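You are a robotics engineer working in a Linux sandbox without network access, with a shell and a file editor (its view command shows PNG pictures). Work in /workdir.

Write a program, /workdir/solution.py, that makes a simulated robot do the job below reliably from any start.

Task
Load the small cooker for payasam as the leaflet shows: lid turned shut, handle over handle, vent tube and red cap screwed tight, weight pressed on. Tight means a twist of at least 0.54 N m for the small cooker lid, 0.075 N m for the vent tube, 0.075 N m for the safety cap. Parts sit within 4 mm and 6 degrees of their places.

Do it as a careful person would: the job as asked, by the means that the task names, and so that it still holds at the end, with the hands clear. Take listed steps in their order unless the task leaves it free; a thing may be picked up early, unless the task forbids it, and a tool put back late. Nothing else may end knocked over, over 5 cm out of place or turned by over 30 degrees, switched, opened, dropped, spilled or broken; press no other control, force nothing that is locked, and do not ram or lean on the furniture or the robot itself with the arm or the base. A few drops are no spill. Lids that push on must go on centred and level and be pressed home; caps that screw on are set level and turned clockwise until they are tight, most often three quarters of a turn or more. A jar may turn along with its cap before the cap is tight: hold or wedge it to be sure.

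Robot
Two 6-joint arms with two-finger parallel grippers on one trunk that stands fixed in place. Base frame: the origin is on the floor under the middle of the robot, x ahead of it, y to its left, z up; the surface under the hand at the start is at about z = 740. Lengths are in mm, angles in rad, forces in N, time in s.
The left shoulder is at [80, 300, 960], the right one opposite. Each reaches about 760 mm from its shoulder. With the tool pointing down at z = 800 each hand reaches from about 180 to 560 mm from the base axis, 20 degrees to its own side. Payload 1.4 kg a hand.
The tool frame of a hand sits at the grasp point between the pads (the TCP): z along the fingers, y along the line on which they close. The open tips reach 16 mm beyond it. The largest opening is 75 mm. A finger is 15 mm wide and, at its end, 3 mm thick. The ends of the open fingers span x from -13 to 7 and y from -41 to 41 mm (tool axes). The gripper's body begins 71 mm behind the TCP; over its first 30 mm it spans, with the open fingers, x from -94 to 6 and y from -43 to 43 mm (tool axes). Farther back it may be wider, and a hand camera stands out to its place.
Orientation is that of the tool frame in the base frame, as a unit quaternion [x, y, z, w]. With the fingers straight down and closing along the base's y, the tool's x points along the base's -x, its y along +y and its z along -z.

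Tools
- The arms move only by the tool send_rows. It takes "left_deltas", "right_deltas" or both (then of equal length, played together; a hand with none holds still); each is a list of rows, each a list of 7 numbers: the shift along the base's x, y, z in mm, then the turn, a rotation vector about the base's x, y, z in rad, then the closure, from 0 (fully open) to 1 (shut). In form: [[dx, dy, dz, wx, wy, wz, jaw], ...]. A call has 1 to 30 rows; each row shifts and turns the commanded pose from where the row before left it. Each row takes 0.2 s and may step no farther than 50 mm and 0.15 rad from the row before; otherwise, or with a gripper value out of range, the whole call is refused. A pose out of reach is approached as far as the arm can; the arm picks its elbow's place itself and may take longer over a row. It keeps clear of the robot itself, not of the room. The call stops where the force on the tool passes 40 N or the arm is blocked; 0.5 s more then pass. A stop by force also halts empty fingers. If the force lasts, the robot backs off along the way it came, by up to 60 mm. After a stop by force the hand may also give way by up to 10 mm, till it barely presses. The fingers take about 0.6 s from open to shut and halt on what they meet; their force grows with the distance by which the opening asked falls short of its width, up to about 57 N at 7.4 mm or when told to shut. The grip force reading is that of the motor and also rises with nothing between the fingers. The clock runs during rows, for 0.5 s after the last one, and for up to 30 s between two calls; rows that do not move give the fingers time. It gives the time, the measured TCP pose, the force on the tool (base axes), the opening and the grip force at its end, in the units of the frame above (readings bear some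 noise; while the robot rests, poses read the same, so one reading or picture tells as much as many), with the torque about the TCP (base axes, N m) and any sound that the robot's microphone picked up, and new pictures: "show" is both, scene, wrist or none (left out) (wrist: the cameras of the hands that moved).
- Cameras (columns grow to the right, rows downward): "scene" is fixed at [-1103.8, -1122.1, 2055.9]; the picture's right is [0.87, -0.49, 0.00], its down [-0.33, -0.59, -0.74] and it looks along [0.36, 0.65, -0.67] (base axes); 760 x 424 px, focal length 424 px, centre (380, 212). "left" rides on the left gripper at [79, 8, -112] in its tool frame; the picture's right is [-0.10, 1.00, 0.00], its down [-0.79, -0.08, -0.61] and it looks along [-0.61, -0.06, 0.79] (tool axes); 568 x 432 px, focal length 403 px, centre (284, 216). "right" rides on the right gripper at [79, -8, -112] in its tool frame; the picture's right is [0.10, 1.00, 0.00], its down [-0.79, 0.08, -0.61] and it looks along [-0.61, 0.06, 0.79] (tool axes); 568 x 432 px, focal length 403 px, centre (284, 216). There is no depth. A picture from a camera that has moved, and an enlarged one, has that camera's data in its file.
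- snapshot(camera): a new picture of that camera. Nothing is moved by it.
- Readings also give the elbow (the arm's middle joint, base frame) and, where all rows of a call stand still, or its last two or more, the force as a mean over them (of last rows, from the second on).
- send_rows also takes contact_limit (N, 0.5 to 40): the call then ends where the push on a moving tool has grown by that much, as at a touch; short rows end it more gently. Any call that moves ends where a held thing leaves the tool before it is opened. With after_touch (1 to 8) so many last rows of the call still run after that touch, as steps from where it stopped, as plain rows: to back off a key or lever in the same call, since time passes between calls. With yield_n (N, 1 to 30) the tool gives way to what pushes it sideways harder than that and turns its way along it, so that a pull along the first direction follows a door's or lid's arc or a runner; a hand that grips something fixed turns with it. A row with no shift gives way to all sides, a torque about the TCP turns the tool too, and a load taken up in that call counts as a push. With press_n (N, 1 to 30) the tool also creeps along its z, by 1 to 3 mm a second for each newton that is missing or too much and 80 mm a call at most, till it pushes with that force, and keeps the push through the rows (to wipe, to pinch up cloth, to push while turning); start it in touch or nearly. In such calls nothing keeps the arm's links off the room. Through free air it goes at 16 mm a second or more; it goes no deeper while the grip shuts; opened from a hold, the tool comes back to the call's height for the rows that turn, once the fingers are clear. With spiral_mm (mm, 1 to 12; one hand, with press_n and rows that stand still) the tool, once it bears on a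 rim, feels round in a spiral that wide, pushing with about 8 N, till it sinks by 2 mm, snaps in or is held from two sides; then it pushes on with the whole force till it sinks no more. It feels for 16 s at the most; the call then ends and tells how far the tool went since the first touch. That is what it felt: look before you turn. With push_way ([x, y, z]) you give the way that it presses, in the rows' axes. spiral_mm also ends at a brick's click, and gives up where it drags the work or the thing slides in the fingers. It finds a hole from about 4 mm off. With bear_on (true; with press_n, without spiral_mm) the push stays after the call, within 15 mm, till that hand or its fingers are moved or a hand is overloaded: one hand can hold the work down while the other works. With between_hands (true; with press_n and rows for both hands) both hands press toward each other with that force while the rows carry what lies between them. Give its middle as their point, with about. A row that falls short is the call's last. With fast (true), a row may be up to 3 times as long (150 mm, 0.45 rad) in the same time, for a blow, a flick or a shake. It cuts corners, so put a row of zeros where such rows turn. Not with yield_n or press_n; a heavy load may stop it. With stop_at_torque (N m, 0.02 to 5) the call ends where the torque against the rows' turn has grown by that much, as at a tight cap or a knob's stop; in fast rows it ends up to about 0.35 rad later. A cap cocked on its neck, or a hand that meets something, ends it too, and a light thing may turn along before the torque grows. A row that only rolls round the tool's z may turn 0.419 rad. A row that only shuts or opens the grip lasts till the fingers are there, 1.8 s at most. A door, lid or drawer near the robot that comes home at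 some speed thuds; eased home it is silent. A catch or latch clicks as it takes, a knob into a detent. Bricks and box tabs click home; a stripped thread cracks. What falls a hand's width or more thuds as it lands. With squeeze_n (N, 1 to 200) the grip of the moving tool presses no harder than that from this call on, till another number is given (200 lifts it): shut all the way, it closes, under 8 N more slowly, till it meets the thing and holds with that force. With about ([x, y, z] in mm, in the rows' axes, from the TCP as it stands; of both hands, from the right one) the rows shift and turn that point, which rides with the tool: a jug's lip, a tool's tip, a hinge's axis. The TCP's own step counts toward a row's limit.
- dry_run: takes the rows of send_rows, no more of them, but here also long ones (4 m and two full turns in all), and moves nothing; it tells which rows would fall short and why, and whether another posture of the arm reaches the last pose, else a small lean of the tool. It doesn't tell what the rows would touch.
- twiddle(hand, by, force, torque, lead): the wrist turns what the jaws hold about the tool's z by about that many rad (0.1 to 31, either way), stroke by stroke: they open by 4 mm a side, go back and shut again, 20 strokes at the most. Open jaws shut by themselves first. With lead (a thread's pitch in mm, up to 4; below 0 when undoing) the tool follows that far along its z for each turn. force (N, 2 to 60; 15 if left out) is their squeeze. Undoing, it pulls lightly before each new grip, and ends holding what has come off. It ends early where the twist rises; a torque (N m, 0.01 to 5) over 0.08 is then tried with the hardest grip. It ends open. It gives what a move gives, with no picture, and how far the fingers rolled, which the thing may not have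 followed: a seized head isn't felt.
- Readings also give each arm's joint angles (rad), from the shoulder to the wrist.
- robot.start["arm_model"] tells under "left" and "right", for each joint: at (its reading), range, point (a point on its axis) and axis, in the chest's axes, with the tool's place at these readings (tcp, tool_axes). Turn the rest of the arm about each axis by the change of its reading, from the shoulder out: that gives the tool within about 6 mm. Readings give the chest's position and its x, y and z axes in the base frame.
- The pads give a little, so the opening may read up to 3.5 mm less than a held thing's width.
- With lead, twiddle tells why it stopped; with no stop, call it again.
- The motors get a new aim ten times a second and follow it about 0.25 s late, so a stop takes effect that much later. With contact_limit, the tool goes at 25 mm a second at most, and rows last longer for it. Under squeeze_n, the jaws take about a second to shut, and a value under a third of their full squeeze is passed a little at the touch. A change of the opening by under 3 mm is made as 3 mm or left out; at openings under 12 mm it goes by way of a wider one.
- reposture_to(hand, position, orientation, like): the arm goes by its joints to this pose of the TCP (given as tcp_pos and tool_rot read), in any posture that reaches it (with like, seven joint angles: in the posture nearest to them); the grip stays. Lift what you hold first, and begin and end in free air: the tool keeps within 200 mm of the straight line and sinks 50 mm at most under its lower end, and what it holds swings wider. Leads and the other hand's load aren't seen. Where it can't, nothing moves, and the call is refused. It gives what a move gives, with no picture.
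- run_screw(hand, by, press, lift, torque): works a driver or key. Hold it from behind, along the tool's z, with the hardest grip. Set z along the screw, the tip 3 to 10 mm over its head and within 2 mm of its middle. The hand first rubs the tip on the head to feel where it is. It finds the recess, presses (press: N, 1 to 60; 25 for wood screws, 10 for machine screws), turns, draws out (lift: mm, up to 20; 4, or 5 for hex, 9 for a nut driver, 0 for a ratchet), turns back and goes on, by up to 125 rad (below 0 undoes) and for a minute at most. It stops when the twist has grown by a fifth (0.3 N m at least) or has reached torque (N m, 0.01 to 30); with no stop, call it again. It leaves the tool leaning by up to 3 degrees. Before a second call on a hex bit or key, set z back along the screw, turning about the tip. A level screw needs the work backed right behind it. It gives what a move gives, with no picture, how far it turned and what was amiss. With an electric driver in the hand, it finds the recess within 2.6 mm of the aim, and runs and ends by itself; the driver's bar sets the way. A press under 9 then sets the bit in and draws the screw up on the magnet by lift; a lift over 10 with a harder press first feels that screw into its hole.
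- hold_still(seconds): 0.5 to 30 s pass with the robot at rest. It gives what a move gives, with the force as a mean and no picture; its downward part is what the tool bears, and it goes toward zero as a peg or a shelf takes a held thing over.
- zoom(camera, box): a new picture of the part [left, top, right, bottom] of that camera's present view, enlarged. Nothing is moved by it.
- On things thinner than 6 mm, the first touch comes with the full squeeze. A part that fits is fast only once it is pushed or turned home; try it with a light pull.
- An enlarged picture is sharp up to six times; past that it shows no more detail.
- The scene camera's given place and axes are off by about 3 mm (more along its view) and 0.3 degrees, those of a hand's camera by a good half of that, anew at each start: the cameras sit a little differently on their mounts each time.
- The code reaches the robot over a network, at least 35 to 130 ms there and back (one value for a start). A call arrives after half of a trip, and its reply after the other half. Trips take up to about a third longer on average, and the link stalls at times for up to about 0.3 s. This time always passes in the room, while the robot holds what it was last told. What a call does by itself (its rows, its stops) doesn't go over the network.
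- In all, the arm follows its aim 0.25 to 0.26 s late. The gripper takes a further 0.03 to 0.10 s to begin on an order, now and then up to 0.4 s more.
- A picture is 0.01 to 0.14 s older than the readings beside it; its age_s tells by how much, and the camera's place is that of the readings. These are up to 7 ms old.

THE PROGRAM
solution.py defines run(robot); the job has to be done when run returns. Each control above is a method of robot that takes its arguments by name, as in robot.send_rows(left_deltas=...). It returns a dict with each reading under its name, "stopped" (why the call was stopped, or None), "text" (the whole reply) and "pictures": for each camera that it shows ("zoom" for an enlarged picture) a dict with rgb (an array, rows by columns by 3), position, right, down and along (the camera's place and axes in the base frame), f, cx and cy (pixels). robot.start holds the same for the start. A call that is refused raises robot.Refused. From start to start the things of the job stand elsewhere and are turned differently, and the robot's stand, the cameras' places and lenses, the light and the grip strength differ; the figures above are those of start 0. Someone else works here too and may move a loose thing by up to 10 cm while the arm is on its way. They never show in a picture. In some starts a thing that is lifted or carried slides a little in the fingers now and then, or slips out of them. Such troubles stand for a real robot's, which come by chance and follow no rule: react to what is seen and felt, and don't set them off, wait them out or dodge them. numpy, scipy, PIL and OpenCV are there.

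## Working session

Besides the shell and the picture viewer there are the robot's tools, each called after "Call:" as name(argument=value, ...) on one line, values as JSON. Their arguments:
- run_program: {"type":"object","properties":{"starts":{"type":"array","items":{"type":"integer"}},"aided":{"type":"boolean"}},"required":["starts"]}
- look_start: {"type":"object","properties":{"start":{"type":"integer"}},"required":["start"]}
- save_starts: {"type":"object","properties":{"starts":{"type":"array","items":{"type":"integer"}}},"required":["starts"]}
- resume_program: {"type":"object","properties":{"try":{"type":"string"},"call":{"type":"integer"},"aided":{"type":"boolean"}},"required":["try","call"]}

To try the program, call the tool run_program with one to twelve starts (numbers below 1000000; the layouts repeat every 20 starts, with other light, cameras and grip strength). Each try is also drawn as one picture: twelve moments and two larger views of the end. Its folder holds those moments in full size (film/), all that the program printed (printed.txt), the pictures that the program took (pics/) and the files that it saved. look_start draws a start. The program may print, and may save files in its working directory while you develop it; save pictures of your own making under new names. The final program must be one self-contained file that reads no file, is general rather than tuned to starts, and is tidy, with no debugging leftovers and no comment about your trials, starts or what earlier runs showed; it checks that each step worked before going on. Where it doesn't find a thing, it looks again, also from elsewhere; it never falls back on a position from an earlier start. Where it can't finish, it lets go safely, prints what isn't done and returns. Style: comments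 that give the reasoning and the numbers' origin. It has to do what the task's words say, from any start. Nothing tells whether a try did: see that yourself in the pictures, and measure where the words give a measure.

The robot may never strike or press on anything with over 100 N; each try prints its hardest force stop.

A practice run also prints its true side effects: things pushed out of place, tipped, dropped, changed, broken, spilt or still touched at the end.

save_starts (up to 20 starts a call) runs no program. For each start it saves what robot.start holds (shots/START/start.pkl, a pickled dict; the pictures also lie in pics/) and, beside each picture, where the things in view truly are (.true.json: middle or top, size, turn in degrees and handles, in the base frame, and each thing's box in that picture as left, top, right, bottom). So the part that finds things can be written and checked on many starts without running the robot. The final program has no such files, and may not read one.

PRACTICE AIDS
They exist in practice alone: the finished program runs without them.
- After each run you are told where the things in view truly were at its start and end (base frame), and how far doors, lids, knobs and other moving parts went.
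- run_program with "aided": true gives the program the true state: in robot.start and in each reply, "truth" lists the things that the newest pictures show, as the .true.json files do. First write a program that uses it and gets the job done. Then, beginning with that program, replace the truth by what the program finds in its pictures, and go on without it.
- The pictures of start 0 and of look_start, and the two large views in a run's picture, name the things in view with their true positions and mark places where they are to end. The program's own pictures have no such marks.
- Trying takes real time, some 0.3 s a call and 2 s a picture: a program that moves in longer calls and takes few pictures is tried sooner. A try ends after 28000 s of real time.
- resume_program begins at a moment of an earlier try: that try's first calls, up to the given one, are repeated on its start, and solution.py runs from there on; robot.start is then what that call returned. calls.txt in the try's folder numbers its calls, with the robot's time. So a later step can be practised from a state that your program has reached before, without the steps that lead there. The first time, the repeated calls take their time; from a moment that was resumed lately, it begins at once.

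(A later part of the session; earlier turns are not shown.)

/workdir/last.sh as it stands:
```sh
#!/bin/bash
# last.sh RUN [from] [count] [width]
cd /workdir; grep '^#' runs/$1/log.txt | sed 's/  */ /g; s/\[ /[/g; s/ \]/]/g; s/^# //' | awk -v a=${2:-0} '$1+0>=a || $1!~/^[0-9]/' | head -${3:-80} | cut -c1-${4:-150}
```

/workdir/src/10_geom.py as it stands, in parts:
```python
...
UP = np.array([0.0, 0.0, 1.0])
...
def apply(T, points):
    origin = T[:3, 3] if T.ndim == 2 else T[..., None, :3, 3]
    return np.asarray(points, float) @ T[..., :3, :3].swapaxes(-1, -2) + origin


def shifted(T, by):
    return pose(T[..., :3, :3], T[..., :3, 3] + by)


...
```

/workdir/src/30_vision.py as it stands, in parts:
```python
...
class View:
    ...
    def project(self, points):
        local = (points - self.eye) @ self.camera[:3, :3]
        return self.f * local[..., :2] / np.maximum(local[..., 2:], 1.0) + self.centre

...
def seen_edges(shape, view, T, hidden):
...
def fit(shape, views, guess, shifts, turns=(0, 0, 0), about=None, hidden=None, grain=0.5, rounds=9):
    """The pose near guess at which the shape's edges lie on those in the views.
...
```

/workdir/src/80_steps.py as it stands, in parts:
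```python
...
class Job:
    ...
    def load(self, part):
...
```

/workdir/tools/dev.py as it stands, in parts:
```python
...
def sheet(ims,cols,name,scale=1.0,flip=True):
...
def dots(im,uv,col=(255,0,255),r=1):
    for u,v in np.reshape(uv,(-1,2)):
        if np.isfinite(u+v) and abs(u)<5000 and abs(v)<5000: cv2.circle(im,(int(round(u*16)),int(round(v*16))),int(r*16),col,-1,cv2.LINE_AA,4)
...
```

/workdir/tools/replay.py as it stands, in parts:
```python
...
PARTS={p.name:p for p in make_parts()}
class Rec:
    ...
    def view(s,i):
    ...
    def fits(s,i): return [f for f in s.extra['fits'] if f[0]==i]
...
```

```bash
cd /workdir && cat src/80_steps.py exp/logger.py exp/trace.py exp/m1.py tools/replay.py tools/fits.py tools/pics.py tools/tr.py tools/offl.py
```

```text
# ---------------------------------------------------------------- the job

class Layer:
    """How a round part goes into or onto the cooker.

    seat is the height of its underside there, over the cooker's, and within how far off its axis it may
    be left. The gripper's body fits into the pot only if the hand leans inward, and the part with it,
    by lean degrees. wall is where it is pinched: radius, top, depth and thickness.
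    """

    def __init__(self, seat, within, lean=0, wall=None):
        self.seat, self.within, self.lean, self.wall = seat, within, lean, wall

    def grasps(self, tilts, leans=(0,), **options):
        if self.wall:
            return pinches(*self.wall, tilts, leans, **options)
        return [Grasp(tilted(tilt, (0, 0, 20), 7), 19.0, cost=tilt / 200, **options) for tilt in tilts]  # by the knob


PAN_WALL = (53.3, 36, 10.5, 3)
LAYERS = {"grid": Layer(4, 1.8, 13, (58.5, 18, 5, 3)), "dal pan": Layer(16, 1.8, 7, PAN_WALL),
          "jaggery pan": Layer(47.5, 2.5, 3, PAN_WALL), "pan cover": Layer(77, 2.5), "gasket": Layer(116, 2.5, 0, (77.5, 10.5, 4, 13))}
LID_SEAT = 112.0
HANDLE_WAY = 140 * DEG  # the cooker's handle points between the arms, where the left one can bring the lid
THREAD_PITCH = 1.25


def strain(places):
    """How far the arms have to stretch to a cooker at the places. The right one needs more in hand, for the screws."""
    return np.maximum(norm((places - SHOULDER["left"])[..., :2]) - 100, norm((places - SHOULDER["right"])[..., :2]))


class Job:
    """The steps of the job. Each can be begun again after trouble, and returns only when it sees its work done."""

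    def __init__(self, robot):
        self.rig = Rig(robot)
        self.table = Table(self.rig)
        self.handler = Handler(self.table)
        self.cooker, *self.layers, self.lid, self.vent, self.cap, self.weight = self.table.parts

    # ------------------------------------------------------------ the cooker's place

    def station(self):
        """The best place that the cooker can slide to between the trays."""
        table, cooker = self.table, self.cooker
        places = cooker.place + np.stack(grid_of(np.arange(-250, 101, 5.0), np.arange(-150, 151, 5.0), 0), 1)
        way = cooker.place + (places - cooker.place) * np.linspace(0.2, 1, 5)[:, None, None]
        others = table.things(cooker, *table.loaded, *table.furniture)
        room = np.min([table.off_trays(way)] + [distance(thing.solids, thing.T, way + UP * 10) - 10 for thing in others], (0, 1))
        # The pot's radius is 78 mm. It stays wholly on the table, its handle clear of the robot.
        free = (room > min(88, table.off_trays(cooker.place))) & (inside(table.top, places) > 80) & (places[:, 0] > 335)
        places = np.vstack([places[free], cooker.place])
        return places[(strain(places) + 0.15 * norm(places - cooker.place)).argmin()]

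    def draw_near(self):
        """Slides the cooker by its handle to where both arms can work on it, unless it stands well enough."""
        table, handler, cooker = self.table, self.handler, self.cooker
        for _ in range(4):
            table.locate(cooker)
            goal = pose(Rz(HANDLE_WAY), self.station())
            turned_well = self.lid in table.loaded or abs(wrap(cooker.yaw - HANDLE_WAY)) < 15 * DEG
            if turned_well and strain(cooker.place) < max(400, strain(goal[:3, 3]) + 20) and cooker.place[0] > 310:
                return
            way = line(pose(Rz(cooker.yaw), cooker.place), goal, 8.0, 0.04)
            others = table.things(cooker, *table.loaded)

            def ends(hand, grasp):
                """As far along the way as this hand and grasp get."""
                count = int(np.cumprod(merit(hand, (way @ grasp.G)[:, None], others, 5, opening=grasp.opening) > -np.inf).sum())
                return way[max(count, 1) - 1][None], 3 * (1 - count / len(way)) if count else np.inf

            plan = handler.plan(cooker, handle_grasps((115, 140, 165), 102 if self.lid in table.loaded else 92), ends, riders=table.loaded)
            if plan is None:
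                raise Trouble("no hand can take the cooker's handle")
            end = plan.place @ inv(plan.grasp.G)
            handler.reach_for(plan)
            start = pose(Rz(cooker.yaw), cooker.place)
            stopped = plan.hand.follow(line(start, end, 8.0, 0.04) @ inv(start) @ plan.hand.tool)
            table.put(cooker, plan.hand.tool @ inv(plan.pick) @ start)
            table.put(cooker, pose(Rz(cooker.yaw), [*cooker.place[:2], TABLE]))
            plan.hand.open_to(plan.grasp.opening)
            handler.rise(plan.hand)
            if stopped:
                raise Trouble("the cooker would not slide")
        raise Trouble("the cooker does not come to a good place")

    # ------------------------------------------------------------ grid, pans, cover and gasket

    def aim(self, part):
        """Where a layer's underside belongs. It nests in the layer below, so it goes halfway to that one's axis."""
        aim = self.cooker.place + UP * LAYERS[part.name].seat
        index = self.layers.index(part)
        return aim + (0.5 * (self.layers[index - 1].place - aim) * [1, 1, 0] if 0 < index < 4 else 0)

    def put_in(self, part):
        """Takes a layer from the table to its seat."""
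        table, handler, layer = self.table, self.handler, LAYERS[part.name]
        rise = max(30, COOKER_RIM + 15 - layer.seat)

        def seats(hand, grasp):
            side = np.sign(grasp.G[1, 3])
            return pose(p=self.aim(part)) @ SPIN @ turned(at(), [side * layer.lean * DEG, 0, 0], np.array([0, -side * 50.0, 0])), 0.0

        plan = handler.plan(part, layer.grasps((0, 10, 15, 20, 25, 30)), seats, rise, need=-1)
        if plan is None:
            return handler.bring_closer(part, layer.grasps((0, 15, 30, 38, 45)))
        hand, relative = plan.hand, plan.place[:3, 3] - self.cooker.place
        handler.fetch(plan)
        handler.carry(raised(plan.place, rise))
        view = hand.look()
        # One picture shows part and pot, so the arm's errors drop out. The part may hang down from
        # the pinch, but comes level again as its far side lands.
        meant, pinch = hand.tool @ inv(plan.grasp.G), apply(hand.tool, UP * 12)
        found = fit(part.shape, [view], meant, (4, 4, 2), (6, 6, 0), pinch)
        part.T = found.T
        seen = found.support > FOUND and table.measure(self.cooker, view, 6.0, hiders=[part])
        part.T = plan.pick @ inv(plan.grasp.G)
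        if not seen:
            raise Trouble(f"the {part.name} or the cooker is not where it should be")
        landed = turned(found.T, rotvec(swing(found.T[:3, 2], meant[:3, 2])), pinch)
        goal = pose(plan.place[:3, :3], self.cooker.place + relative - (landed - meant)[:3, 3] * [1, 1, 0])
        hand.settle(raised(goal, rise), 1.0, 3)
        handler.set_down(goal)
        part.T = pose(p=self.aim(part))
        handler.rise(hand, rise + 15)

    def inspect(self, part):
        """Looks into the cooker. Notes the layer's pose there, and tells whether it is there at all."""
        table, cooker = self.table, self.cooker
        view = table.look_at(cooker.place + UP * 100, 260)
        if not table.measure(cooker, view, hiders=self.layers[4:] if part is self.layers[4] else []):
            table.locate(cooker)
            return self.inspect(part)
        guess = pose(p=cooker.place + UP * LAYERS[part.name].seat)
        found = fit(part.shape, [view], guess, (4, 4, 1.5), (2, 2, 0), apply(guess, UP * part.circles[0][1]), hidden_by([cooker]))
        there = found.support > FOUND and (not part.face or face_of(view, apply(found.T, UP * (part.circles[0][1] - 6))) == part.face)
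        if there:
            part.T = found.T
        return there

    def nudge(self, part):
        """Takes a layer that sits off its place lightly by the wall and slides it there."""
        handler, layer = self.handler, LAYERS[part.name]
        way = (self.aim(part) - part.place) * [1, 1, 0]
        grasps = layer.grasps((0, 15, 25), (0, 6, 12, 18), spare=9, squeeze=10)
        plan = handler.plan(part, grasps, None, max(30, COOKER_RIM + 15 - layer.seat), need=-1)
        if plan is None:
            raise Trouble(f"the {part.name} sits off its place and no hand can get at it")
        hand = plan.hand
        handler.reach_for(plan, max(30, COOKER_RIM + 15 - layer.seat))
        hand.settle(shifted(hand.tool, way), 0.5, 4)
        hand.open_to(hand.width + 7)
        handler.rise(hand, max(30, COOKER_RIM + 30 - layer.seat))

    def load(self, part):
        table, layer = self.table, LAYERS[part.name]
        self.draw_near()
        nudges = 0
        for _ in range(8):
            if not self.inspect(part):
                table.locate(part)
                self.put_in(part)
                continue
            off = norm((part.place - self.aim(part))[:2])
            level = angle_between(part.T[:3, 2], UP) < 2.5 * DEG
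            if (level and off < layer.within + 0.4 * nudges) or (nudges >= 3 and off < 3.5):
                table.loaded.append(part)
                return
            self.nudge(part)
            nudges += 1
        raise Trouble(f"the {part.name} does not come to sit right")


import pickle, time as _time
class Logged:
    """dev only: records every call"""
    def __init__(s, robot):
        s._r=robot; s.start=robot.start; s.Refused=robot.Refused; s.log=[]; s.f=open('log.txt','w'); s.truth={}
        s.note_truth(robot.start)
    def note_truth(s,r):
        for t in r.get('truth') or []: s.truth[t['name']]=t
    def __getattr__(s,n):
        def call(**kw):
            r=getattr(s._r,n)(**kw); s.note_truth(r)
            s.log.append((n,kw,r))
            extra=[l for l in r['text'].split('\n') if not l.startswith(('left_','right_','chest','time','left joints','right joints')) and 'its own' not in l]
            h='left' if 'left_deltas' in kw or kw.get('hand')=='left' else 'right'
            if n not in('zoom','snapshot'):
                s.f.write(f"{len(s.log)} t{r.get('time')} {n} {h} {({k:(len(v) if k.endswith('deltas') else v) for k,v in kw.items()})} p{r.get(h+'_tcp_pos')} F{r.get(h+'_contact_force')} M{r.get(h+'_ft_torque')} w{r.get(h+'_gripper_width')} g{r.get(h+'_gripper_force')} {r['stopped'] or ''} {' | '.join(extra)}\n")
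            else: s.f.write(f"{len(s.log)} {n} {kw}\n")
            s.f.flush(); return r
        return call
    def say(s,*a): s.f.write('# '+' '.join(str(x) for x in a)+'\n'); s.f.flush()
    def save(s,extra=None): pickle.dump((s.start,s.log,extra),open('log.pkl','wb'))
np.set_printoptions(suppress=True,precision=2,linewidth=200)


import traceback, inspect as _inspect
TN={'cooker':'small cooker','grid':'cooker grid','dal pan':'dal pan','jaggery pan':'jaggery pan','pan cover':'pan cover','gasket':'rubber gasket','lid':'small cooker lid','vent tube':'vent tube','red cap':'safety cap','weight':'whistle weight'}
DEV={}
def tplace(name):
    t=DEV['R'].truth.get(TN[name])
    if t is None: return None
    c=np.array(t['centre'],float)
    return c-{'cooker':42,'lid':48}.get(name,0)*heading(t['yaw']*DEG)-UP*(t['size'][2]/2 if name not in('vent tube','red cap','weight') else 0)
def say(*a): DEV['R'].say(len(DEV['R'].log),*a)
def tell(name,rel=True):
    p=tplace(name)
    if p is None: return ''
    t=DEV['R'].truth[TN[name]]; c=tplace('cooker')
    return f"TRUE{p-(c if rel and name!='cooker' else 0)} y{t['yaw']:.0f} t{t['tilt']}"
def wrapf(owner,name,after):
    f=owner[name] if isinstance(owner,dict) else getattr(owner,name)
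    def g(*a,**k):
        r=f(*a,**k); after(r,*a,**k); return r
    if isinstance(owner,dict): owner[name]=g
    else: setattr(owner,name,g)
def who(shape):
    return next((p.name for p in DEV['J'].table.parts if p.shape is shape),getattr(shape,'__name__','?'))
def after_fit(r,shape,views,guess,*a,**k):
    caller=_inspect.stack()[2].function
    if caller in('<genexpr>','find_large','calibrate_mount'): return
    n=who(shape); e=''
    if n in TN and tplace(n) is not None:
        p=next(p for p in DEV['J'].table.parts if p.name==n); e=f"err{(apply(r.T,UP*p.height/2) if p.small else r.place)-tplace(n)}"
    say(' fit',caller,n,views[0].hand.side[0],f's{r.support:.2f} n{r.count} d{r.place-guess[:3,3]} tilt{angle_between(r.T[:3,2],UP)/DEG:.1f}',e)
    DEV['fits'].append((len(DEV['R'].log),n,r.T,guess,views[0].camera,r.support))
wrapf(globals(),'fit',after_fit)
wrapf(globals(),'find_small',lambda r,part,*a:say(' small',part.name,f's{r.support:.2f} n{r.count} tilt{angle_between(r.T[:3,2],UP)/DEG:.0f}','err',None if tplace(part.name) is None else apply(r.T,UP*part.height/2)-tplace(part.name)))
wrapf(globals(),'find_large',lambda r,part,*a:say(' large',part.name,r and f's{r.support:.2f} err{None if tplace(part.name) is None else r.place-tplace(part.name)}'))
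wrapf(globals(),'calibrate',lambda r,*a:say('calib',round(r[1],2)))
wrapf(globals(),'lower',lambda r,h,*a:say(' lower',round(r,1),h.force))
wrapf(Hand,'grip',lambda r,h,*a:say(' grip',r,h.force))
wrapf(Handler,'plan',lambda r,s,part,*a,**k:say('plan',part.name,r and f'{r.hand.side} {r.good:.2f} pick{r.pick[:3,3].round()} z{r.pick[:3,2]} place{r.place[:3,3].round()} z{r.place[:3,2]} w{r.grasp.width}'))
wrapf(Job,'inspect',lambda r,s,part:say('inspect',part.name,r,*((part.place-s.cooker.place,tell(part.name)) if r else ())))
_Tinit=Trouble.__init__
def _ti(s,*a): _Tinit(s,*a); say('TROUBLE',*a)
Trouble.__init__=_ti
_Jinit=Job.__init__
def _ji(s,robot): _Jinit(s,robot); DEV['J']=s
Job.__init__=_ji
def traced(main):
    def run(robot):
        R=DEV['R']=Logged(robot); DEV['fits']=[]
        try: main(R)
        except Exception as e:
            R.say('CRASH',traceback.format_exc().replace('\n','\n# ')); print('CRASH',repr(e)[:150])
        J=DEV['J']; R.save(dict(fits=DEV['fits'],cal=[[h.offsets,h.shift,h.mount] for h in J.rig.hands]))
    return run
@traced
def run(R):
    J=Job(R); J.table.survey()
    for p in J.layers:
        for k in range(3):
            try: J.load(p); break
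            except Trouble: J.handler.let_go()
    J.table.park(*J.rig.hands)
import sys; sys.path.insert(0,'/workdir/tools')
from offl import *
PARTS={p.name:p for p in make_parts()}
class Rec:
    "a logged run; views are rebuilt with the logged calibration. Call numbers count from 1."
    def __init__(s,run):
        s.start,s.log,s.extra=pickle.load(open(f'/workdir/runs/{run}/log.pkl','rb')); s.rig=Rig(FakeRobot(s.start))
        for h,c in zip(s.rig.hands,s.extra['cal']): h.offsets,h.shift,h.mount=c
    def view(s,i):
        i-=1; n,kw,r=s.log[i]; h=getattr(s.rig,kw['camera'])
        j=i
        while 'left_tcp_pos' not in s.log[j][2]: j-=1
        s.rig.reply=s.log[j][2]
        j=i
        while s.log[j][0]!='snapshot' or s.log[j][1]['camera']!=h.side: j-=1
        h.whole=s.log[j][2]['pictures'][h.side]
        v=View(h,r['pictures']['zoom' if n=='zoom' else h.side])
        for f in s.extra.get('fits',[]):
            if f[0]==i+1: h.shift=h.shift+f[4][:3,3]-v.eye; v.update(); break
        return v
    def fits(s,i): return [f for f in s.extra['fits'] if f[0]==i]
    def survey(s): return [s.view(i+1) for i in [i for i,l in enumerate(s.log) if l[0]=='snapshot'][:16]]
    def truth(s,i):
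        d={}
        for n,kw,r in s.log[:i]:
            for t in r.get('truth') or []:
                nm=t['name']
                if nm=='green tray': nm='trayL' if t['centre'][1]>-100 else 'trayR'
                d[nm]=t
        return d
import sys; sys.path.insert(0,'/workdir/tools')
from replay import *
r=Rec(sys.argv[1]); ims=[]
for i in map(int,sys.argv[4:]):
    v=r.view(i); k=2; im=cv2.resize(u8(v),None,fx=k,fy=k,interpolation=cv2.INTER_CUBIC)
    for f,col in zip(r.fits(i),[(255,0,255),(0,255,255),(255,255,0),(255,0,0)]):
        sh=PARTS[f[1]].shape if f[1] in PARTS else globals().get(f[1])
        if sh: dots(im,(v.project(seen_edges(sh,v,f[2],None)[0])+.5)*k-.5,col,1.3)
    im=np.ascontiguousarray(cv2.resize(im,(1136,864))[::-1,::-1]); cv2.putText(im,str(i),(5,60),0,2,(255,255,0),3); ims.append(im)
sheet(ims,int(sys.argv[2]),'a',float(sys.argv[3])/2,flip=False)
import sys; sys.path.insert(0,'tools')
from dev import *
st,log,ex=pickle.load(open(f'runs/{sys.argv[1]}/log.pkl','rb'))
P=[(i+1,p) for i,(n,kw,r) in enumerate(log) for k,p in (r.get('pictures') or {}).items() if k!='scene']
sel=[int(a) for a in sys.argv[4:]]
if sel: P=[p for p in P if p[0] in sel]
print([p[0] for p in P]); ims=[]
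for i,p in P[:24]:
    im=np.ascontiguousarray(cv2.resize(p['rgb'],(568,432))[::-1,::-1]); cv2.putText(im,str(i),(5,30),0,1,(255,255,0),2); ims.append(im)
sheet(ims,int(sys.argv[2]),'a',float(sys.argv[3]),flip=False)
import sys,pickle,numpy as np
st,log,ex=pickle.load(open(f'/workdir/runs/{sys.argv[1]}/log.pkl','rb'))
names=sys.argv[2].split(','); a,b=int(sys.argv[3]),int(sys.argv[4]); last={}
for i,(n,kw,r) in enumerate(log):
    for t in r.get('truth') or []:
        if any(x in t['name'] for x in names) and (t['name']!='small cooker lid' or 'lid' in names):
            v=(t['centre'],t['yaw'],t['tilt'])
            if a<=i+1<=b and v!=last.get(t['name']): print(i+1,t['name'],*v)
            last[t['name']]=v
import sys; sys.path.insert(0,'/workdir/tools')
from dev import *
exec(open('/workdir/exp/truths.py').read(),globals())
TN={'cooker':'small cooker','grid':'cooker grid','dal pan':'dal pan','jaggery pan':'jaggery pan','pan cover':'pan cover','gasket':'rubber gasket','lid':'small cooker lid','vent tube':'vent tube','red cap':'safety cap','weight':'whistle weight'}
def tpose(t):
    c=np.array(t['centre'],float); y=t['yaw']*DEG
    if t['tilt']>45: return pose(Rz(y)@Ry(np.pi/2),c)@at(0,0,-t['size'][2]/2)
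    return pose(Rz(y),c-{'small cooker':42,'small cooker lid':48}.get(t['name'],0)*heading(y)-UP*t['size'][2]/2)
def offjob(n):
    st=pickle.load(open(f'/workdir/shots/{n}/start.pkl','rb')); J=Job(FakeRobot(st)); t=J.table
    d={x['name']:x for x in LAYOUTS[n]}
    for p in t.parts:
        if TN[p.name] in d: p.T=tpose(d[TN[p.name]])
    tr=sorted([x for x in LAYOUTS[n] if x['name']=='green tray'],key=lambda x:-x['centre'][1])
    t.trays=np.array([[*x['centre'][:2],x['yaw']*DEG+np.pi/2] for x in tr])
    t.furniture=[Thing("tray", TRAY_SOLIDS, pose(Rz(yaw), (x, y, TABLE))) for x, y, yaw in t.trays]
    x0=t.trays[1][0]-185; t.top=np.array([[x0,-900],[x0+700,-900],[x0+700,650],[x0,650.]])
    if 'cooker leaflet' in d:
        l=d['cooker leaflet']; t.leaflet=Thing('leaflet',[Box((0,60),(-210,210),(0,328))],pose(Rz(l['yaw']*DEG+np.pi/2),[*l['centre'][:2],740])@at(-96)@pose(Ry(36*DEG)))
    return J
```

```bash
cd /workdir && ./last.sh 027_start1 0 70 170
```

```text
39 calib 0.68
39 large cooker s0.60 err[1.84 0.42 -6.28]
39 large grid s0.81 err[-0.36 -6.7 -0.5]
39 large dal pan s0.65 err[-0.82 -0.87 -2.29]
39 large jaggery pan s0.61 err[1.3 -2.1 -1.81]
39 large pan cover s0.83 err[-1.29 -4.25 2.51]
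39 large gasket s0.70 err[-2.31 -3.29 -2.12]
39 large lid s0.72 err[-1.59 0.17 0.85]
43 small vent tube s0.26 n48 tilt87 err [-246.31 -78.37 2.44]
43 small weight s0.70 n148 tilt91 err [-1.22 -1.63 2.85]
48 small vent tube s0.79 n179 tilt89 err [1.91 -1.87 1.88]
52 small red cap s0.11 n13 tilt90 err [-54.78 43.08 2.03]
56 fit measure cooker r s0.53 n110 d[2.19 -0.09 -1.98] tilt0.0 err[4.03 0.33 -1.98]
56 plan cooker right 3.00 pick[426. -176. 843.] z[-0. -0. -1.] place[278. -65. 843.] z[0. 0. -1.] w30.0
59 fit measure cooker r s0.76 n65 d[-0.82 1.58 0.62] tilt0.0 err[3.2 1.9 0.62]
65 lower 5.4 [-2.4 -0.8 -0.2]
65 TROUBLE the fingers met something beside the cooker
71 fit measure cooker r s0.50 n103 d[1.23 -2.62 0.25] tilt0.0 err[4.43 -0.71 0.25]
71 plan cooker right 3.00 pick[401. -180. 843.] z[-0. -0. -1.] place[259. -50. 843.] z[0. 0. -1.] w30.0
74 fit measure cooker r s0.57 n55 d[-0.06 3.68 -1.35] tilt0.0 err[4.37 2.97 -1.35]
79 lower 2.5 [-0.4 0.4 0.2]
80 grip 29.0 [-2. -0.4 0.6]
88 fit measure cooker r s0.74 n168 d[2.08 -7.07 1.09] tilt0.0 err[2.87 0.36 1.09]
88 plan cooker left 3.00 pick[292. -76. 843.] z[0. -0. -1.] place[276. -62. 843.] z[0. 0. -1.] w30.0
93 fit measure cooker l s0.78 n69 d[-1.71 -8.21 1.14] tilt0.0 err[1.16 -7.85 1.14]
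99 lower 13.0 [-1.8 3.5 0.2]
99 TROUBLE the fingers met something beside the cooker
107 fit measure cooker r s0.73 n171 d[2.1 8.27 0.03] tilt0.0 err[3.26 0.42 0.03]
107 plan cooker left 3.00 pick[273. -60. 843.] z[-0. 0. -1.] place[257. -46. 843.] z[0. 0. -1.] w30.0
112 fit measure cooker l s0.48 n46 d[-2.29 -8.37 0.97] tilt0.0 err[0.97 -7.95 0.97]
117 lower 3.6 [-0.6 0.7 0.7]
118 grip 29.4 [-2.7 3.3 -0.7]
127 fit measure cooker r s0.77 n175 d[2.02 6.83 -0.19] tilt0.0 err[3.28 0.37 -0.19]
131 fit measure cooker r s0.66 n106 d[0.39 -0.78 -1.03] tilt0.0 err[3.67 -0.41 -1.03]
131 fit inspect grid r s0.17 n41 d[11.15 0.37 0.64] tilt0.7 err[-201. -146.03 0.64]
131 inspect grid False
135 fit measure grid l s0.76 n186 d[1.52 1.5 0.48] tilt0.0 err[1.16 -5.2 0.48]
135 plan grid left 2.09 pick[585. 63. 774.] z[0.42 -0. -0.91] place[403. -99. 798.] z[0.45 -0.12 -0.88] w3
138 fit measure grid l s0.79 n118 d[2.04 0.97 1.79] tilt0.0 err[3.21 -4.23 1.79]
143 lower 2.0 [-4.4 2.4 -0.2]
144 grip 0.0 [-3.5 1.8 0.4]
144 TROUBLE the fingers did not close on the grid as they should
152 fit measure cooker r s0.75 n168 d[0.01 1. 0.96] tilt0.0 err[3.68 0.59 0.96]
156 fit measure cooker r s0.66 n109 d[0.04 -0.6 -0.72] tilt0.0 err[3.73 -0.01 -0.72]
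156 fit inspect dal pan r s0.21 n46 d[9.28 -3.3 0.82] tilt0.5 err[-53.82 228.69 12.82]
156 inspect dal pan False
160 fit measure dal pan r s0.34 n72 d[1.53 2.24 -1.91] tilt0.0 err[0.71 1.37 -1.91]
160 fit measure dal pan r s0.50 n107 d[6.41 1.45 3.04] tilt11.6 err[5.59 0.58 3.04]
160 plan dal pan right 2.92 pick[434. -316. 789.] z[0.45 0.03 -0.9] place[482. -18. 811.] z[0.26 0.12 -0.96] w3
163 fit measure dal pan r s0.24 n32 d[-4.93 0.14 -4.35] tilt11.6 err[0.67 0.72 -3.62]
163 fit measure dal pan r s0.73 n113 d[-2.98 -0.49 -1.99] tilt0.3 err[2.61 0.09 -1.26]
166 lower 0.9 [-0.1 0.3 -0.1]
167 grip 2.4 [0.1 0.1 1.]
170 fit put_in dal pan r s0.73 n94 d[8.9 0.61 0.9] tilt6.9 err[4.36 2.49 1.9]
170 fit measure cooker r s0.00 n0 d[0. 0. 0.] tilt0.0 err[3.73 -0.01 -0.]
170 TROUBLE the dal pan or the cooker is not where it should be
174 lower 3.5 [-0.6 0.1 -1.4]
180 lower 6.1 [1. 0.8 0.6]
188 fit measure cooker r s0.71 n160 d[-0.19 -0.02 -0.12] tilt0.0 err[3.54 -0.03 -0.12]
192 fit measure cooker r s0.65 n104 d[-0.02 0.01 -1.14] tilt0.0 err[3.52 -0.02 -1.14]
192 fit inspect dal pan r s0.19 n41 d[10.22 -1.05 0.71] tilt0.6 err[-59.08 228.93 12.71]
192 inspect dal pan False
196 fit measure dal pan r s0.29 n59 d[4.56 3.39 -1.61] tilt0.3 err[1.18 1.48 -1.61]
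196 fit measure dal pan r s0.45 n93 d[9.17 3.51 3.12] tilt11.5 err[5.79 1.6 3.12]
196 plan dal pan right 2.92 pick[441. -314. 791.] z[0.44 0.07 -0.9] place[482. -18. 811.] z[0.26 0.12 -0.96] w3
199 fit measure dal pan r s0.33 n42 d[-6.97 -0.94 -2.33] tilt11.5 err[-1.19 0.66 -1.6]
199 fit measure dal pan r s0.74 n110 d[-2.9 -2.11 -1.73] tilt0.3 err[2.89 -0.51 -1.]
204 lower 1.7 [-0.5 0.6 0.4]
205 grip 3.1 [-0.7 -0.7 0.5]
207 TROUBLE the right hand was stopped on its way (stopped in row 5 (right hand): the held thing left the tool; the commanded pose is now the measured one)
```

```bash
cd /workdir && ./last.sh 027_start0 39 60 170; cat tools/dev.py
```

```text
39 calib 0.51
39 large cooker s0.69 err[-0.79 -1.78 1.64]
39 large grid s0.43 err[-1.85 3.29 7.95]
39 large dal pan s0.67 err[-1.79 -2.19 2.62]
39 large jaggery pan s0.71 err[-0.94 -1.8 -0.77]
39 large pan cover s0.85 err[-2.46 -2.25 2.7]
39 large gasket s0.73 err[-0.16 -3.01 0.15]
39 large lid s0.62 err[-1.43 0.59 0.84]
43 small vent tube s0.39 n91 tilt88 err [-328.12 -133.19 3.15]
43 small weight s0.66 n138 tilt90 err [-2.31 -5.41 5.04]
47 small vent tube s0.75 n170 tilt90 err [-0.9 -0.9 2.62]
52 small red cap s1.00 n59 tilt0 err [-0.6 -1.26 4.98]
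55 fit measure cooker r s0.76 n177 d[0.03 2.32 3.24] tilt0.0 err[-0.76 0.54 3.24]
55 plan cooker right 3.00 pick[321. -180. 843.] z[-0. -0. -1.] place[248. -60. 843.] z[0. 0. -1.] w30.0
58 fit measure cooker r s0.70 n59 d[-1.25 -0.96 0.81] tilt0.0 err[-2.01 -0.42 0.81]
63 lower 2.9 [0.1 0. 1.]
64 grip 29.8 [1.6 0.4 1.3]
71 fit measure cooker r s0.74 n148 d[6.07 -6.09 -0.64] tilt0.0 err[-1.89 -2.56 -0.64]
74 fit measure cooker r s0.66 n103 d[1.19 -0.53 0.08] tilt0.0 err[-0.7 -3.09 0.08]
74 fit inspect grid r s0.20 n50 d[9.66 -3.01 0.33] tilt0.5 err[-93.87 -162.09 0.33]
74 inspect grid False
78 fit measure grid r s0.84 n196 d[-1.62 -1.25 0.96] tilt0.0 err[-3.47 2.04 0.96]
78 plan grid left 2.09 pick[451. 72. 774.] z[0.42 -0. -0.91] place[397. -132. 798.] z[0.34 -0.33 -0.88] w3
83 fit measure grid l s0.86 n128 d[3.85 -4.25 1.38] tilt0.0 err[0.38 -2.21 1.38]
88 lower 2.0 [1. 0. -0.8]
89 grip 1.9 [-1.4 1.3 5.8]
91 TROUBLE the left hand was stopped on its way (stopped in row 22 (left hand): the held thing left the tool; the commanded pose is now the measured one)
97 fit measure cooker r s0.11 n19 d[-0.62 0.76 1.11] tilt0.0 err[47.86 57.85 1.11]
97 large cooker s0.69 err[-1.31 -1.12 -0.55]
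97 plan cooker right 3.00 pick[226. -118. 843.] z[0. 0. -1.] place[247. -62. 843.] z[0. 0. -1.] w30.0
100 fit measure cooker r s0.47 n42 d[3.77 -1.71 -3.15] tilt0.0 err[2.46 -2.82 -3.15]
107 lower 9.7 [-0.5 0.2 -1.1]
107 TROUBLE the fingers met something beside the cooker
113 fit measure cooker r s0.76 n127 d[-4.1 0.94 2.12] tilt0.0 err[-1.64 -1.89 2.12]
113 plan cooker right 3.00 pick[210. -100. 843.] z[-0. -0. -1.] place[228. -47. 843.] z[0. 0. -1.] w30.0
116 fit measure cooker r s0.65 n63 d[1.49 -0.71 0.26] tilt0.0 err[-0.15 -2.6 0.26]
119 lower 0.7 [-0.3 0. -0.5]
120 grip 29.2 [1.1 1. 1.]
127 fit measure cooker r s0.77 n136 d[-0.97 -1.17 0.3] tilt0.0 err[-1.93 -1.49 0.3]
130 fit measure cooker r s0.68 n108 d[0.76 -0.84 -0.69] tilt0.0 err[-1.17 -2.33 -0.69]
130 fit inspect grid r s0.19 n46 d[10.47 -0.5 0.31] tilt0.4 err[-126. -30.38 4.31]
130 inspect grid False
133 fit measure grid r s0.11 n24 d[1.99 -7.12 0.75] tilt0.0 err[-10.63 122.67 4.75]
133 fit measure grid r s0.12 n28 d[2.33 -7.06 -0.03] tilt1.7 err[-10.3 122.73 3.97]
133 large grid s0.33 err[-5.39 4.33 3.25]
133 plan grid right 2.09 pick[513. -145. 770.] z[0.21 0.37 -0.91] place[379. -142. 798.] z[0.13 0.45 -0.88] w3
137 fit measure grid r s0.76 n108 d[2.18 -5.61 0.2] tilt0.0 err[-3.21 -1.27 0.2]
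142 lower 1.2 [0.7 -0.3 0.6]
143 grip 1.3 [-1.3 0.2 0.9]
148 fit put_in grid r s0.85 n105 d[5.77 4.66 -10.48] tilt23.1 err[1.81 -0.3 0.72]
148 fit measure cooker r s0.07 n6 d[-23.27 1.68 6.67] tilt0.0 err[32.17 17.2 6.67]
148 TROUBLE the grid or the cooker is not where it should be
152 lower 2.2 [0.6 -0.5 1.9]
155 lower 4.3 [2.4 0.2 2.1]
163 fit measure cooker r s0.07 n13 d[-19.7 -4.67 -1.93] tilt0.0 err[35.74 10.85 -1.93]
163 large cooker s0.41 err[-1.5 -2.71 1.95]
163 plan cooker right 1.60 pick[362. -108. 840.] z[0.55 0.38 -0.74] place[210. -83. 840.] z[-0.4 0.54 -0.74] w30.0
167 fit measure cooker r s0.29 n36 d[-2.72 1.98 0.7] tilt0.0 err[-4.22 -0.73 0.7]
167 TROUBLE the cooker is not where it was
173 fit measure cooker r s0.43 n101 d[-0.87 -0.51 1.23] tilt0.0 err[-2.37 -3.22 1.23]
import glob, pickle, sys, time
import numpy as np
np.set_printoptions(suppress=True,precision=2,linewidth=200)
for f in sorted(glob.glob('/workdir/src/*.py')): exec(compile(open(f).read(),f,'exec'),globals())
class FakeRobot:
    def __init__(s,st): s.start=st
def sheet(ims,cols,name,scale=1.0,flip=True):
    h,w=ims[0].shape[:2]; rows=(len(ims)+cols-1)//cols
    W=np.zeros((h*rows,w*cols,3),np.uint8)
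    for i,im in enumerate(ims):
        im=np.clip(im,0,255).astype(np.uint8)
        im=cv2.resize(im,(w,h)) if im.shape[:2]!=(h,w) else im
        W[(i//cols)*h:(i//cols+1)*h,(i%cols)*w:(i%cols+1)*w]=im[::-1,::-1] if flip else im
    if scale!=1: W=cv2.resize(W,None,fx=scale,fy=scale,interpolation=cv2.INTER_AREA)
    cv2.imwrite('/workdir/pics/'+name+'.png',W[...,::-1])
def dots(im,uv,col=(255,0,255),r=1):
    for u,v in np.reshape(uv,(-1,2)):
        if np.isfinite(u+v) and abs(u)<5000 and abs(v)<5000: cv2.circle(im,(int(round(u*16)),int(round(v*16))),int(r*16),col,-1,cv2.LINE_AA,4)
def u8(v,gain=1): return np.clip(v.rgb*gain,0,255).astype(np.uint8)
def draw(v,shape,T,im=None,col=(255,0,255),r=.8):
    im=u8(v) if im is None else im
    dots(im,v.project(seen_edges(shape,v,T,None)[0]),col,r); return im
```

```bash
cd /workdir && python3 tools/fits.py 027_start1 2 1.0 160 170 && cp pics/a.png pics/b.png && python3 tools/fits.py 027_start0 2 1.0 137 148
```

```text
(no output)
```

View /workdir/pics/b.png

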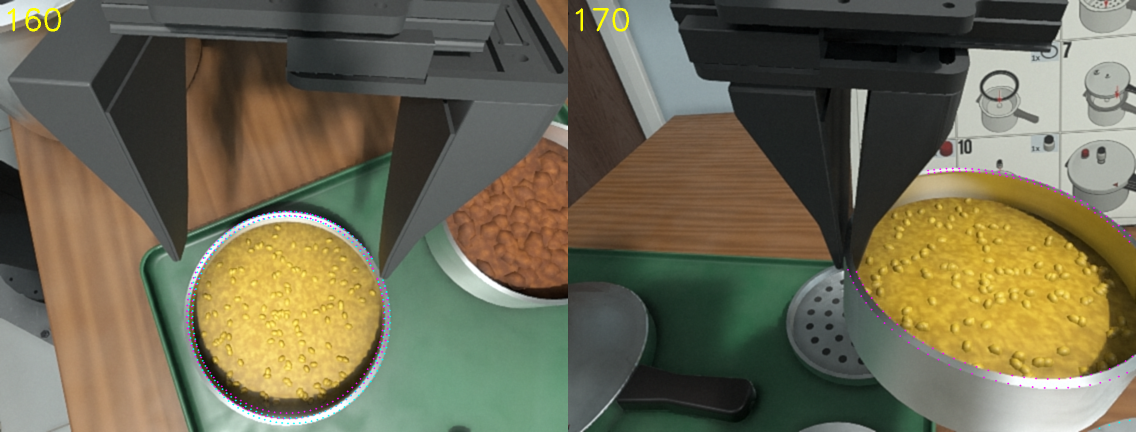

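View /workdir/pics/a.png

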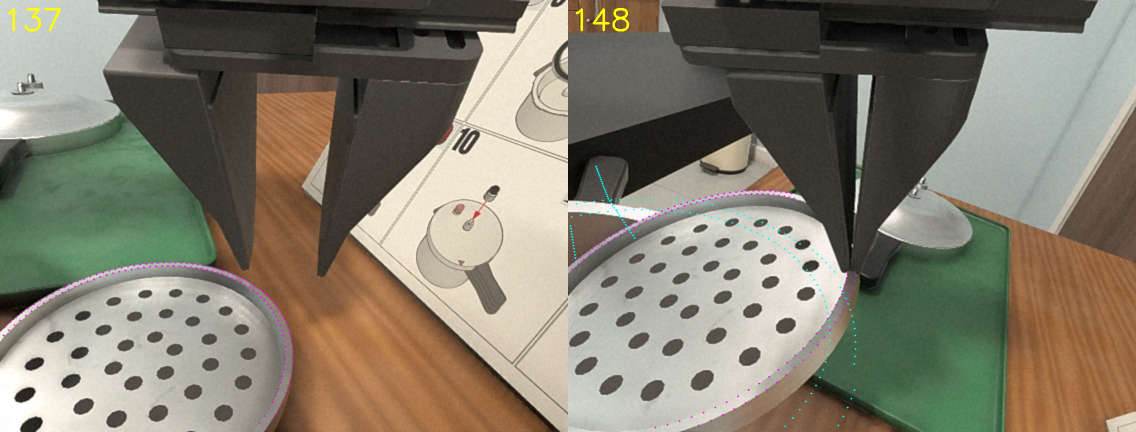

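```bash
cd /workdir && cat > /tmp/rs.py <<'E'
import sys,pickle,numpy as np
np.set_printoptions(suppress=True,precision=1,linewidth=200)
st,log,ex=pickle.load(open(f'/workdir/runs/{sys.argv[1]}/log.pkl','rb'))
a,b=int(sys.argv[2]),int(sys.argv[3]); prev=st
for i,(n,kw,r) in enumerate(log):
    if n=='send_rows' and a<=i+1<=b:
        h='left' if 'left_deltas' in kw else 'right'; d=np.array(kw[h+'_deltas'])
        mv=np.array(r[h+'_tcp_pos'])-prev[h+'_tcp_pos']
        print(i+1,h[0],len(d),'cmd',d[:,:3].sum(0),'got',mv,'F',np.array(r[h+'_contact_force']),'w',r[h+'_gripper_width'],kw.get('contact_limit',''),(r['stopped'] or '')[:30],f"dt{r['time']-prev['time']:.1f}")
    if 'left_tcp_pos' in r: prev=r
E
cp /tmp/rs.py tools/rs.py; python3 tools/rs.py 027_start0 84 90; python3 tools/rs.py 027_start0 101 107;python3 tools/rs.py 027_start0 138 144; python3 tools/rs.py 027_start1 94 99; python3 tools/rs.py 027_start1 139 144
```

```text
84 l 3 cmd [  4.8  -4.8 -27.9] got [  4.1  -4.3 -28.9] F [-1.  0.  1.] w 24.4   dt1.4
85 l 1 cmd [ 0.7 -0.5  1. ] got [ 1.1 -0.4  0.3] F [ 0.5 -0.4  0.6] w 24.4   dt0.8
86 l 1 cmd [-0.4 -0.1  0.7] got [0.  0.  0.1] F [ 0.1  0.2 -0.2] w 24.4   dt0.8
87 l 1 cmd [-0.4 -0.1  0.6] got [0.2 0.  0.3] F [ 0.3 -0.4 -0.3] w 24.4   dt0.7
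88 l 6 cmd [ -0.6  -0.  -17.7] got [ -0.9  -0.5 -15.8] F [ 1.   0.  -0.8] w 24.4 5.0  dt1.8
89 l 3 cmd [0. 0. 0.] got [0.  0.4 0.1] F [-1.4  1.3  5.8] w 1.9   dt1.4
90 l 6 cmd [ 0.3  0.  43. ] got [-0.5  0.3 39.4] F [ 0.7 -0.1 -1.4] w 0.8   dt1.8
101 r 4 cmd [  4.6  -3.6 -32.5] got [  5.4  -3.5 -32.3] F [-1.2 -0.5  1.6] w 50.8   dt1.5
102 r 1 cmd [-0.8 -0.1 -0.2] got [-0.7 -0.1 -1. ] F [-0.4  0.1  0.3] w 50.8   dt0.8
103 r 1 cmd [-0.1 -0.   0.8] got [ 0.7 -0.7  0.3] F [-0.5 -0.1 -0.2] w 50.8   dt0.7
104 r 1 cmd [-0.8  0.7  0.5] got [-1.1  0.3  0.7] F [ 0.6  0.8 -0.3] w 50.8   dt0.8
105 r 7 cmd [  0.3   0.4 -18.2] got [-1.2  1.3 -7.7] F [ 0.9 -0.7 -0.9] w 50.8 5.0 stopped in row 5 (right hand): dt1.6
106 r 4 cmd [  1.5  -0.9 -10.5] got [-0.9  0.6 -1.6] F [-0.1  1.6 -0.1] w 50.8 5.0 stopped in row 3 (right hand): dt1.2
107 r 4 cmd [ 2.4 -1.5 -8.9] got [-0.4 -0.3  0.2] F [-0.5  0.2 -1.1] w 50.8 5.0 stopped in row 3 (right hand): dt1.1
138 r 3 cmd [  2.2  -4.7 -26.7] got [  1.2  -5.3 -28.4] F [ 2.5  0.5 -1.8] w 23.9   dt1.5
139 r 1 cmd [1.  0.6 1.7] got [1.1 1.4 0.4] F [ 1.5  0.7 -0.5] w 23.9   dt0.8
140 r 1 cmd [-0.1 -0.8  1.3] got [ 1.3 -0.5  2.4] F [-1.7 -0.5 -0.3] w 23.9   dt0.7
141 r 1 cmd [-1.4 -0.3 -1.1] got [-0.4  0.4  0. ] F [-1.  -0.3 -0.1] w 23.9   dt0.8
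142 r 7 cmd [ -1.   -0.7 -19.1] got [ -1.6  -0.8 -18.1] F [ 0.7 -0.3  0.6] w 23.9 5.0  dt2.0
143 r 3 cmd [0. 0. 0.] got [ 0.7  0.6 -0.7] F [-1.3  0.2  0.9] w 1.3   dt1.4
144 r 6 cmd [-0.2 -0.5 44.7] got [-1.4 -1.3 40.4] F [ 0.2  1.  -0.8] w 1.1   dt1.7
94 l 3 cmd [  0.8  -7.9 -24.8] got [  3.   -8.  -22.6] F [ 0.9 -0.7  0.5] w 51.1   dt1.4
95 l 1 cmd [-2.2  0.1 -2.2] got [-1.6  0.  -2.2] F [ 1.1 -1.6  0.5] w 51.1   dt0.9
96 l 6 cmd [ -0.7   0.2 -18. ] got [-0.1 -0.4 -1.5] F [ 0.  -0.5  0.5] w 51.1 5.0 stopped in row 3 (left hand):  dt1.3
97 l 6 cmd [ -0.6   0.6 -16.5] got [ 0.   1.3 -1.1] F [-1.7  1.  -0.8] w 51.1 5.0 stopped in row 2 (left hand):  dt1.1
98 l 6 cmd [ -0.6  -0.7 -15.4] got [-1.2  1.4 -1.7] F [-1.3  1.3 -0.4] w 51.1 5.0 stopped in row 3 (left hand):  dt1.2
99 l 5 cmd [  0.6  -2.1 -13.7] got [-3.1  2.1 -2.2] F [-1.8  3.5  0.2] w 51.1 5.0 stopped in row 5 (left hand):  dt1.6
139 l 3 cmd [  0.2   0.5 -29.2] got [ -0.9  -0.1 -29.5] F [-4.   2.1 -0.5] w 24.1   dt1.6
140 l 1 cmd [1.1 0.6 0.3] got [ 0.7  1.4 -1.1] F [-1.9  0.9 -0.2] w 24.1   dt0.8
141 l 1 cmd [ 0.4 -0.8  1.4] got [-0.1  0.  -0.5] F [ 4.1 -1.9 -0.7] w 24.1   dt0.9
142 l 1 cmd [ 0.5 -0.8  1.9] got [ 2.  -0.9  3.2] F [-1.5  0.9 -0.3] w 24.1   dt0.9
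143 l 7 cmd [ -1.6   0.1 -19.3] got [ -0.6   0.  -17.5] F [-4.4  2.4 -0.2] w 24.1 5.0  dt2.0
144 l 3 cmd [0. 0. 0.] got [0.8 0.4 0.1] F [-3.5  1.8  0.4] w 0.0   dt1.4
```

```bash
cd /workdir && cat > /tmp/z.py <<'E'
import sys; sys.path.insert(0,'/workdir/tools')
from replay import *
r=Rec('027_start1'); v=r.view(160); f=r.fits(160)[0]; p=PARTS['dal pan']
k=4
c=v.project(apply(f[2],UP*36)).astype(int)
im=cv2.resize(u8(v),None,fx=k,fy=k,interpolation=cv2.INTER_CUBIC)
dots(im,(v.project(seen_edges(p.shape,v,f[2],None)[0])+.5)*k-.5,(255,0,255),1.3)
im=im[max(0,(c[1]-115)*k):(c[1]+115)*k,(c[0]-115)*k:(c[0]+115)*k]
sheet([im],1,'a')
for g in [f[3], shifted(f[3],[1,2,0]),shifted(f[3],[-2,2,2])]:
  for sp in [(6,6,3),(6,6,6)]:
    F=fit(p.shape,[v],g,sp,(0,0,0),apply(g,UP*36)); print(F.place,round(F.support,2))
E
python3 /tmp/z.py
```

```text
[ 434.71 -366.63  742.09] 0.34
[ 434.59 -366.6   741.86] 0.35
[ 434.83 -366.66  742.34] 0.28
[ 434.49 -367.14  743.65] 0.33
[ 434.94 -366.66  742.69] 0.3
[ 434.46 -367.31  744.25] 0.33
```

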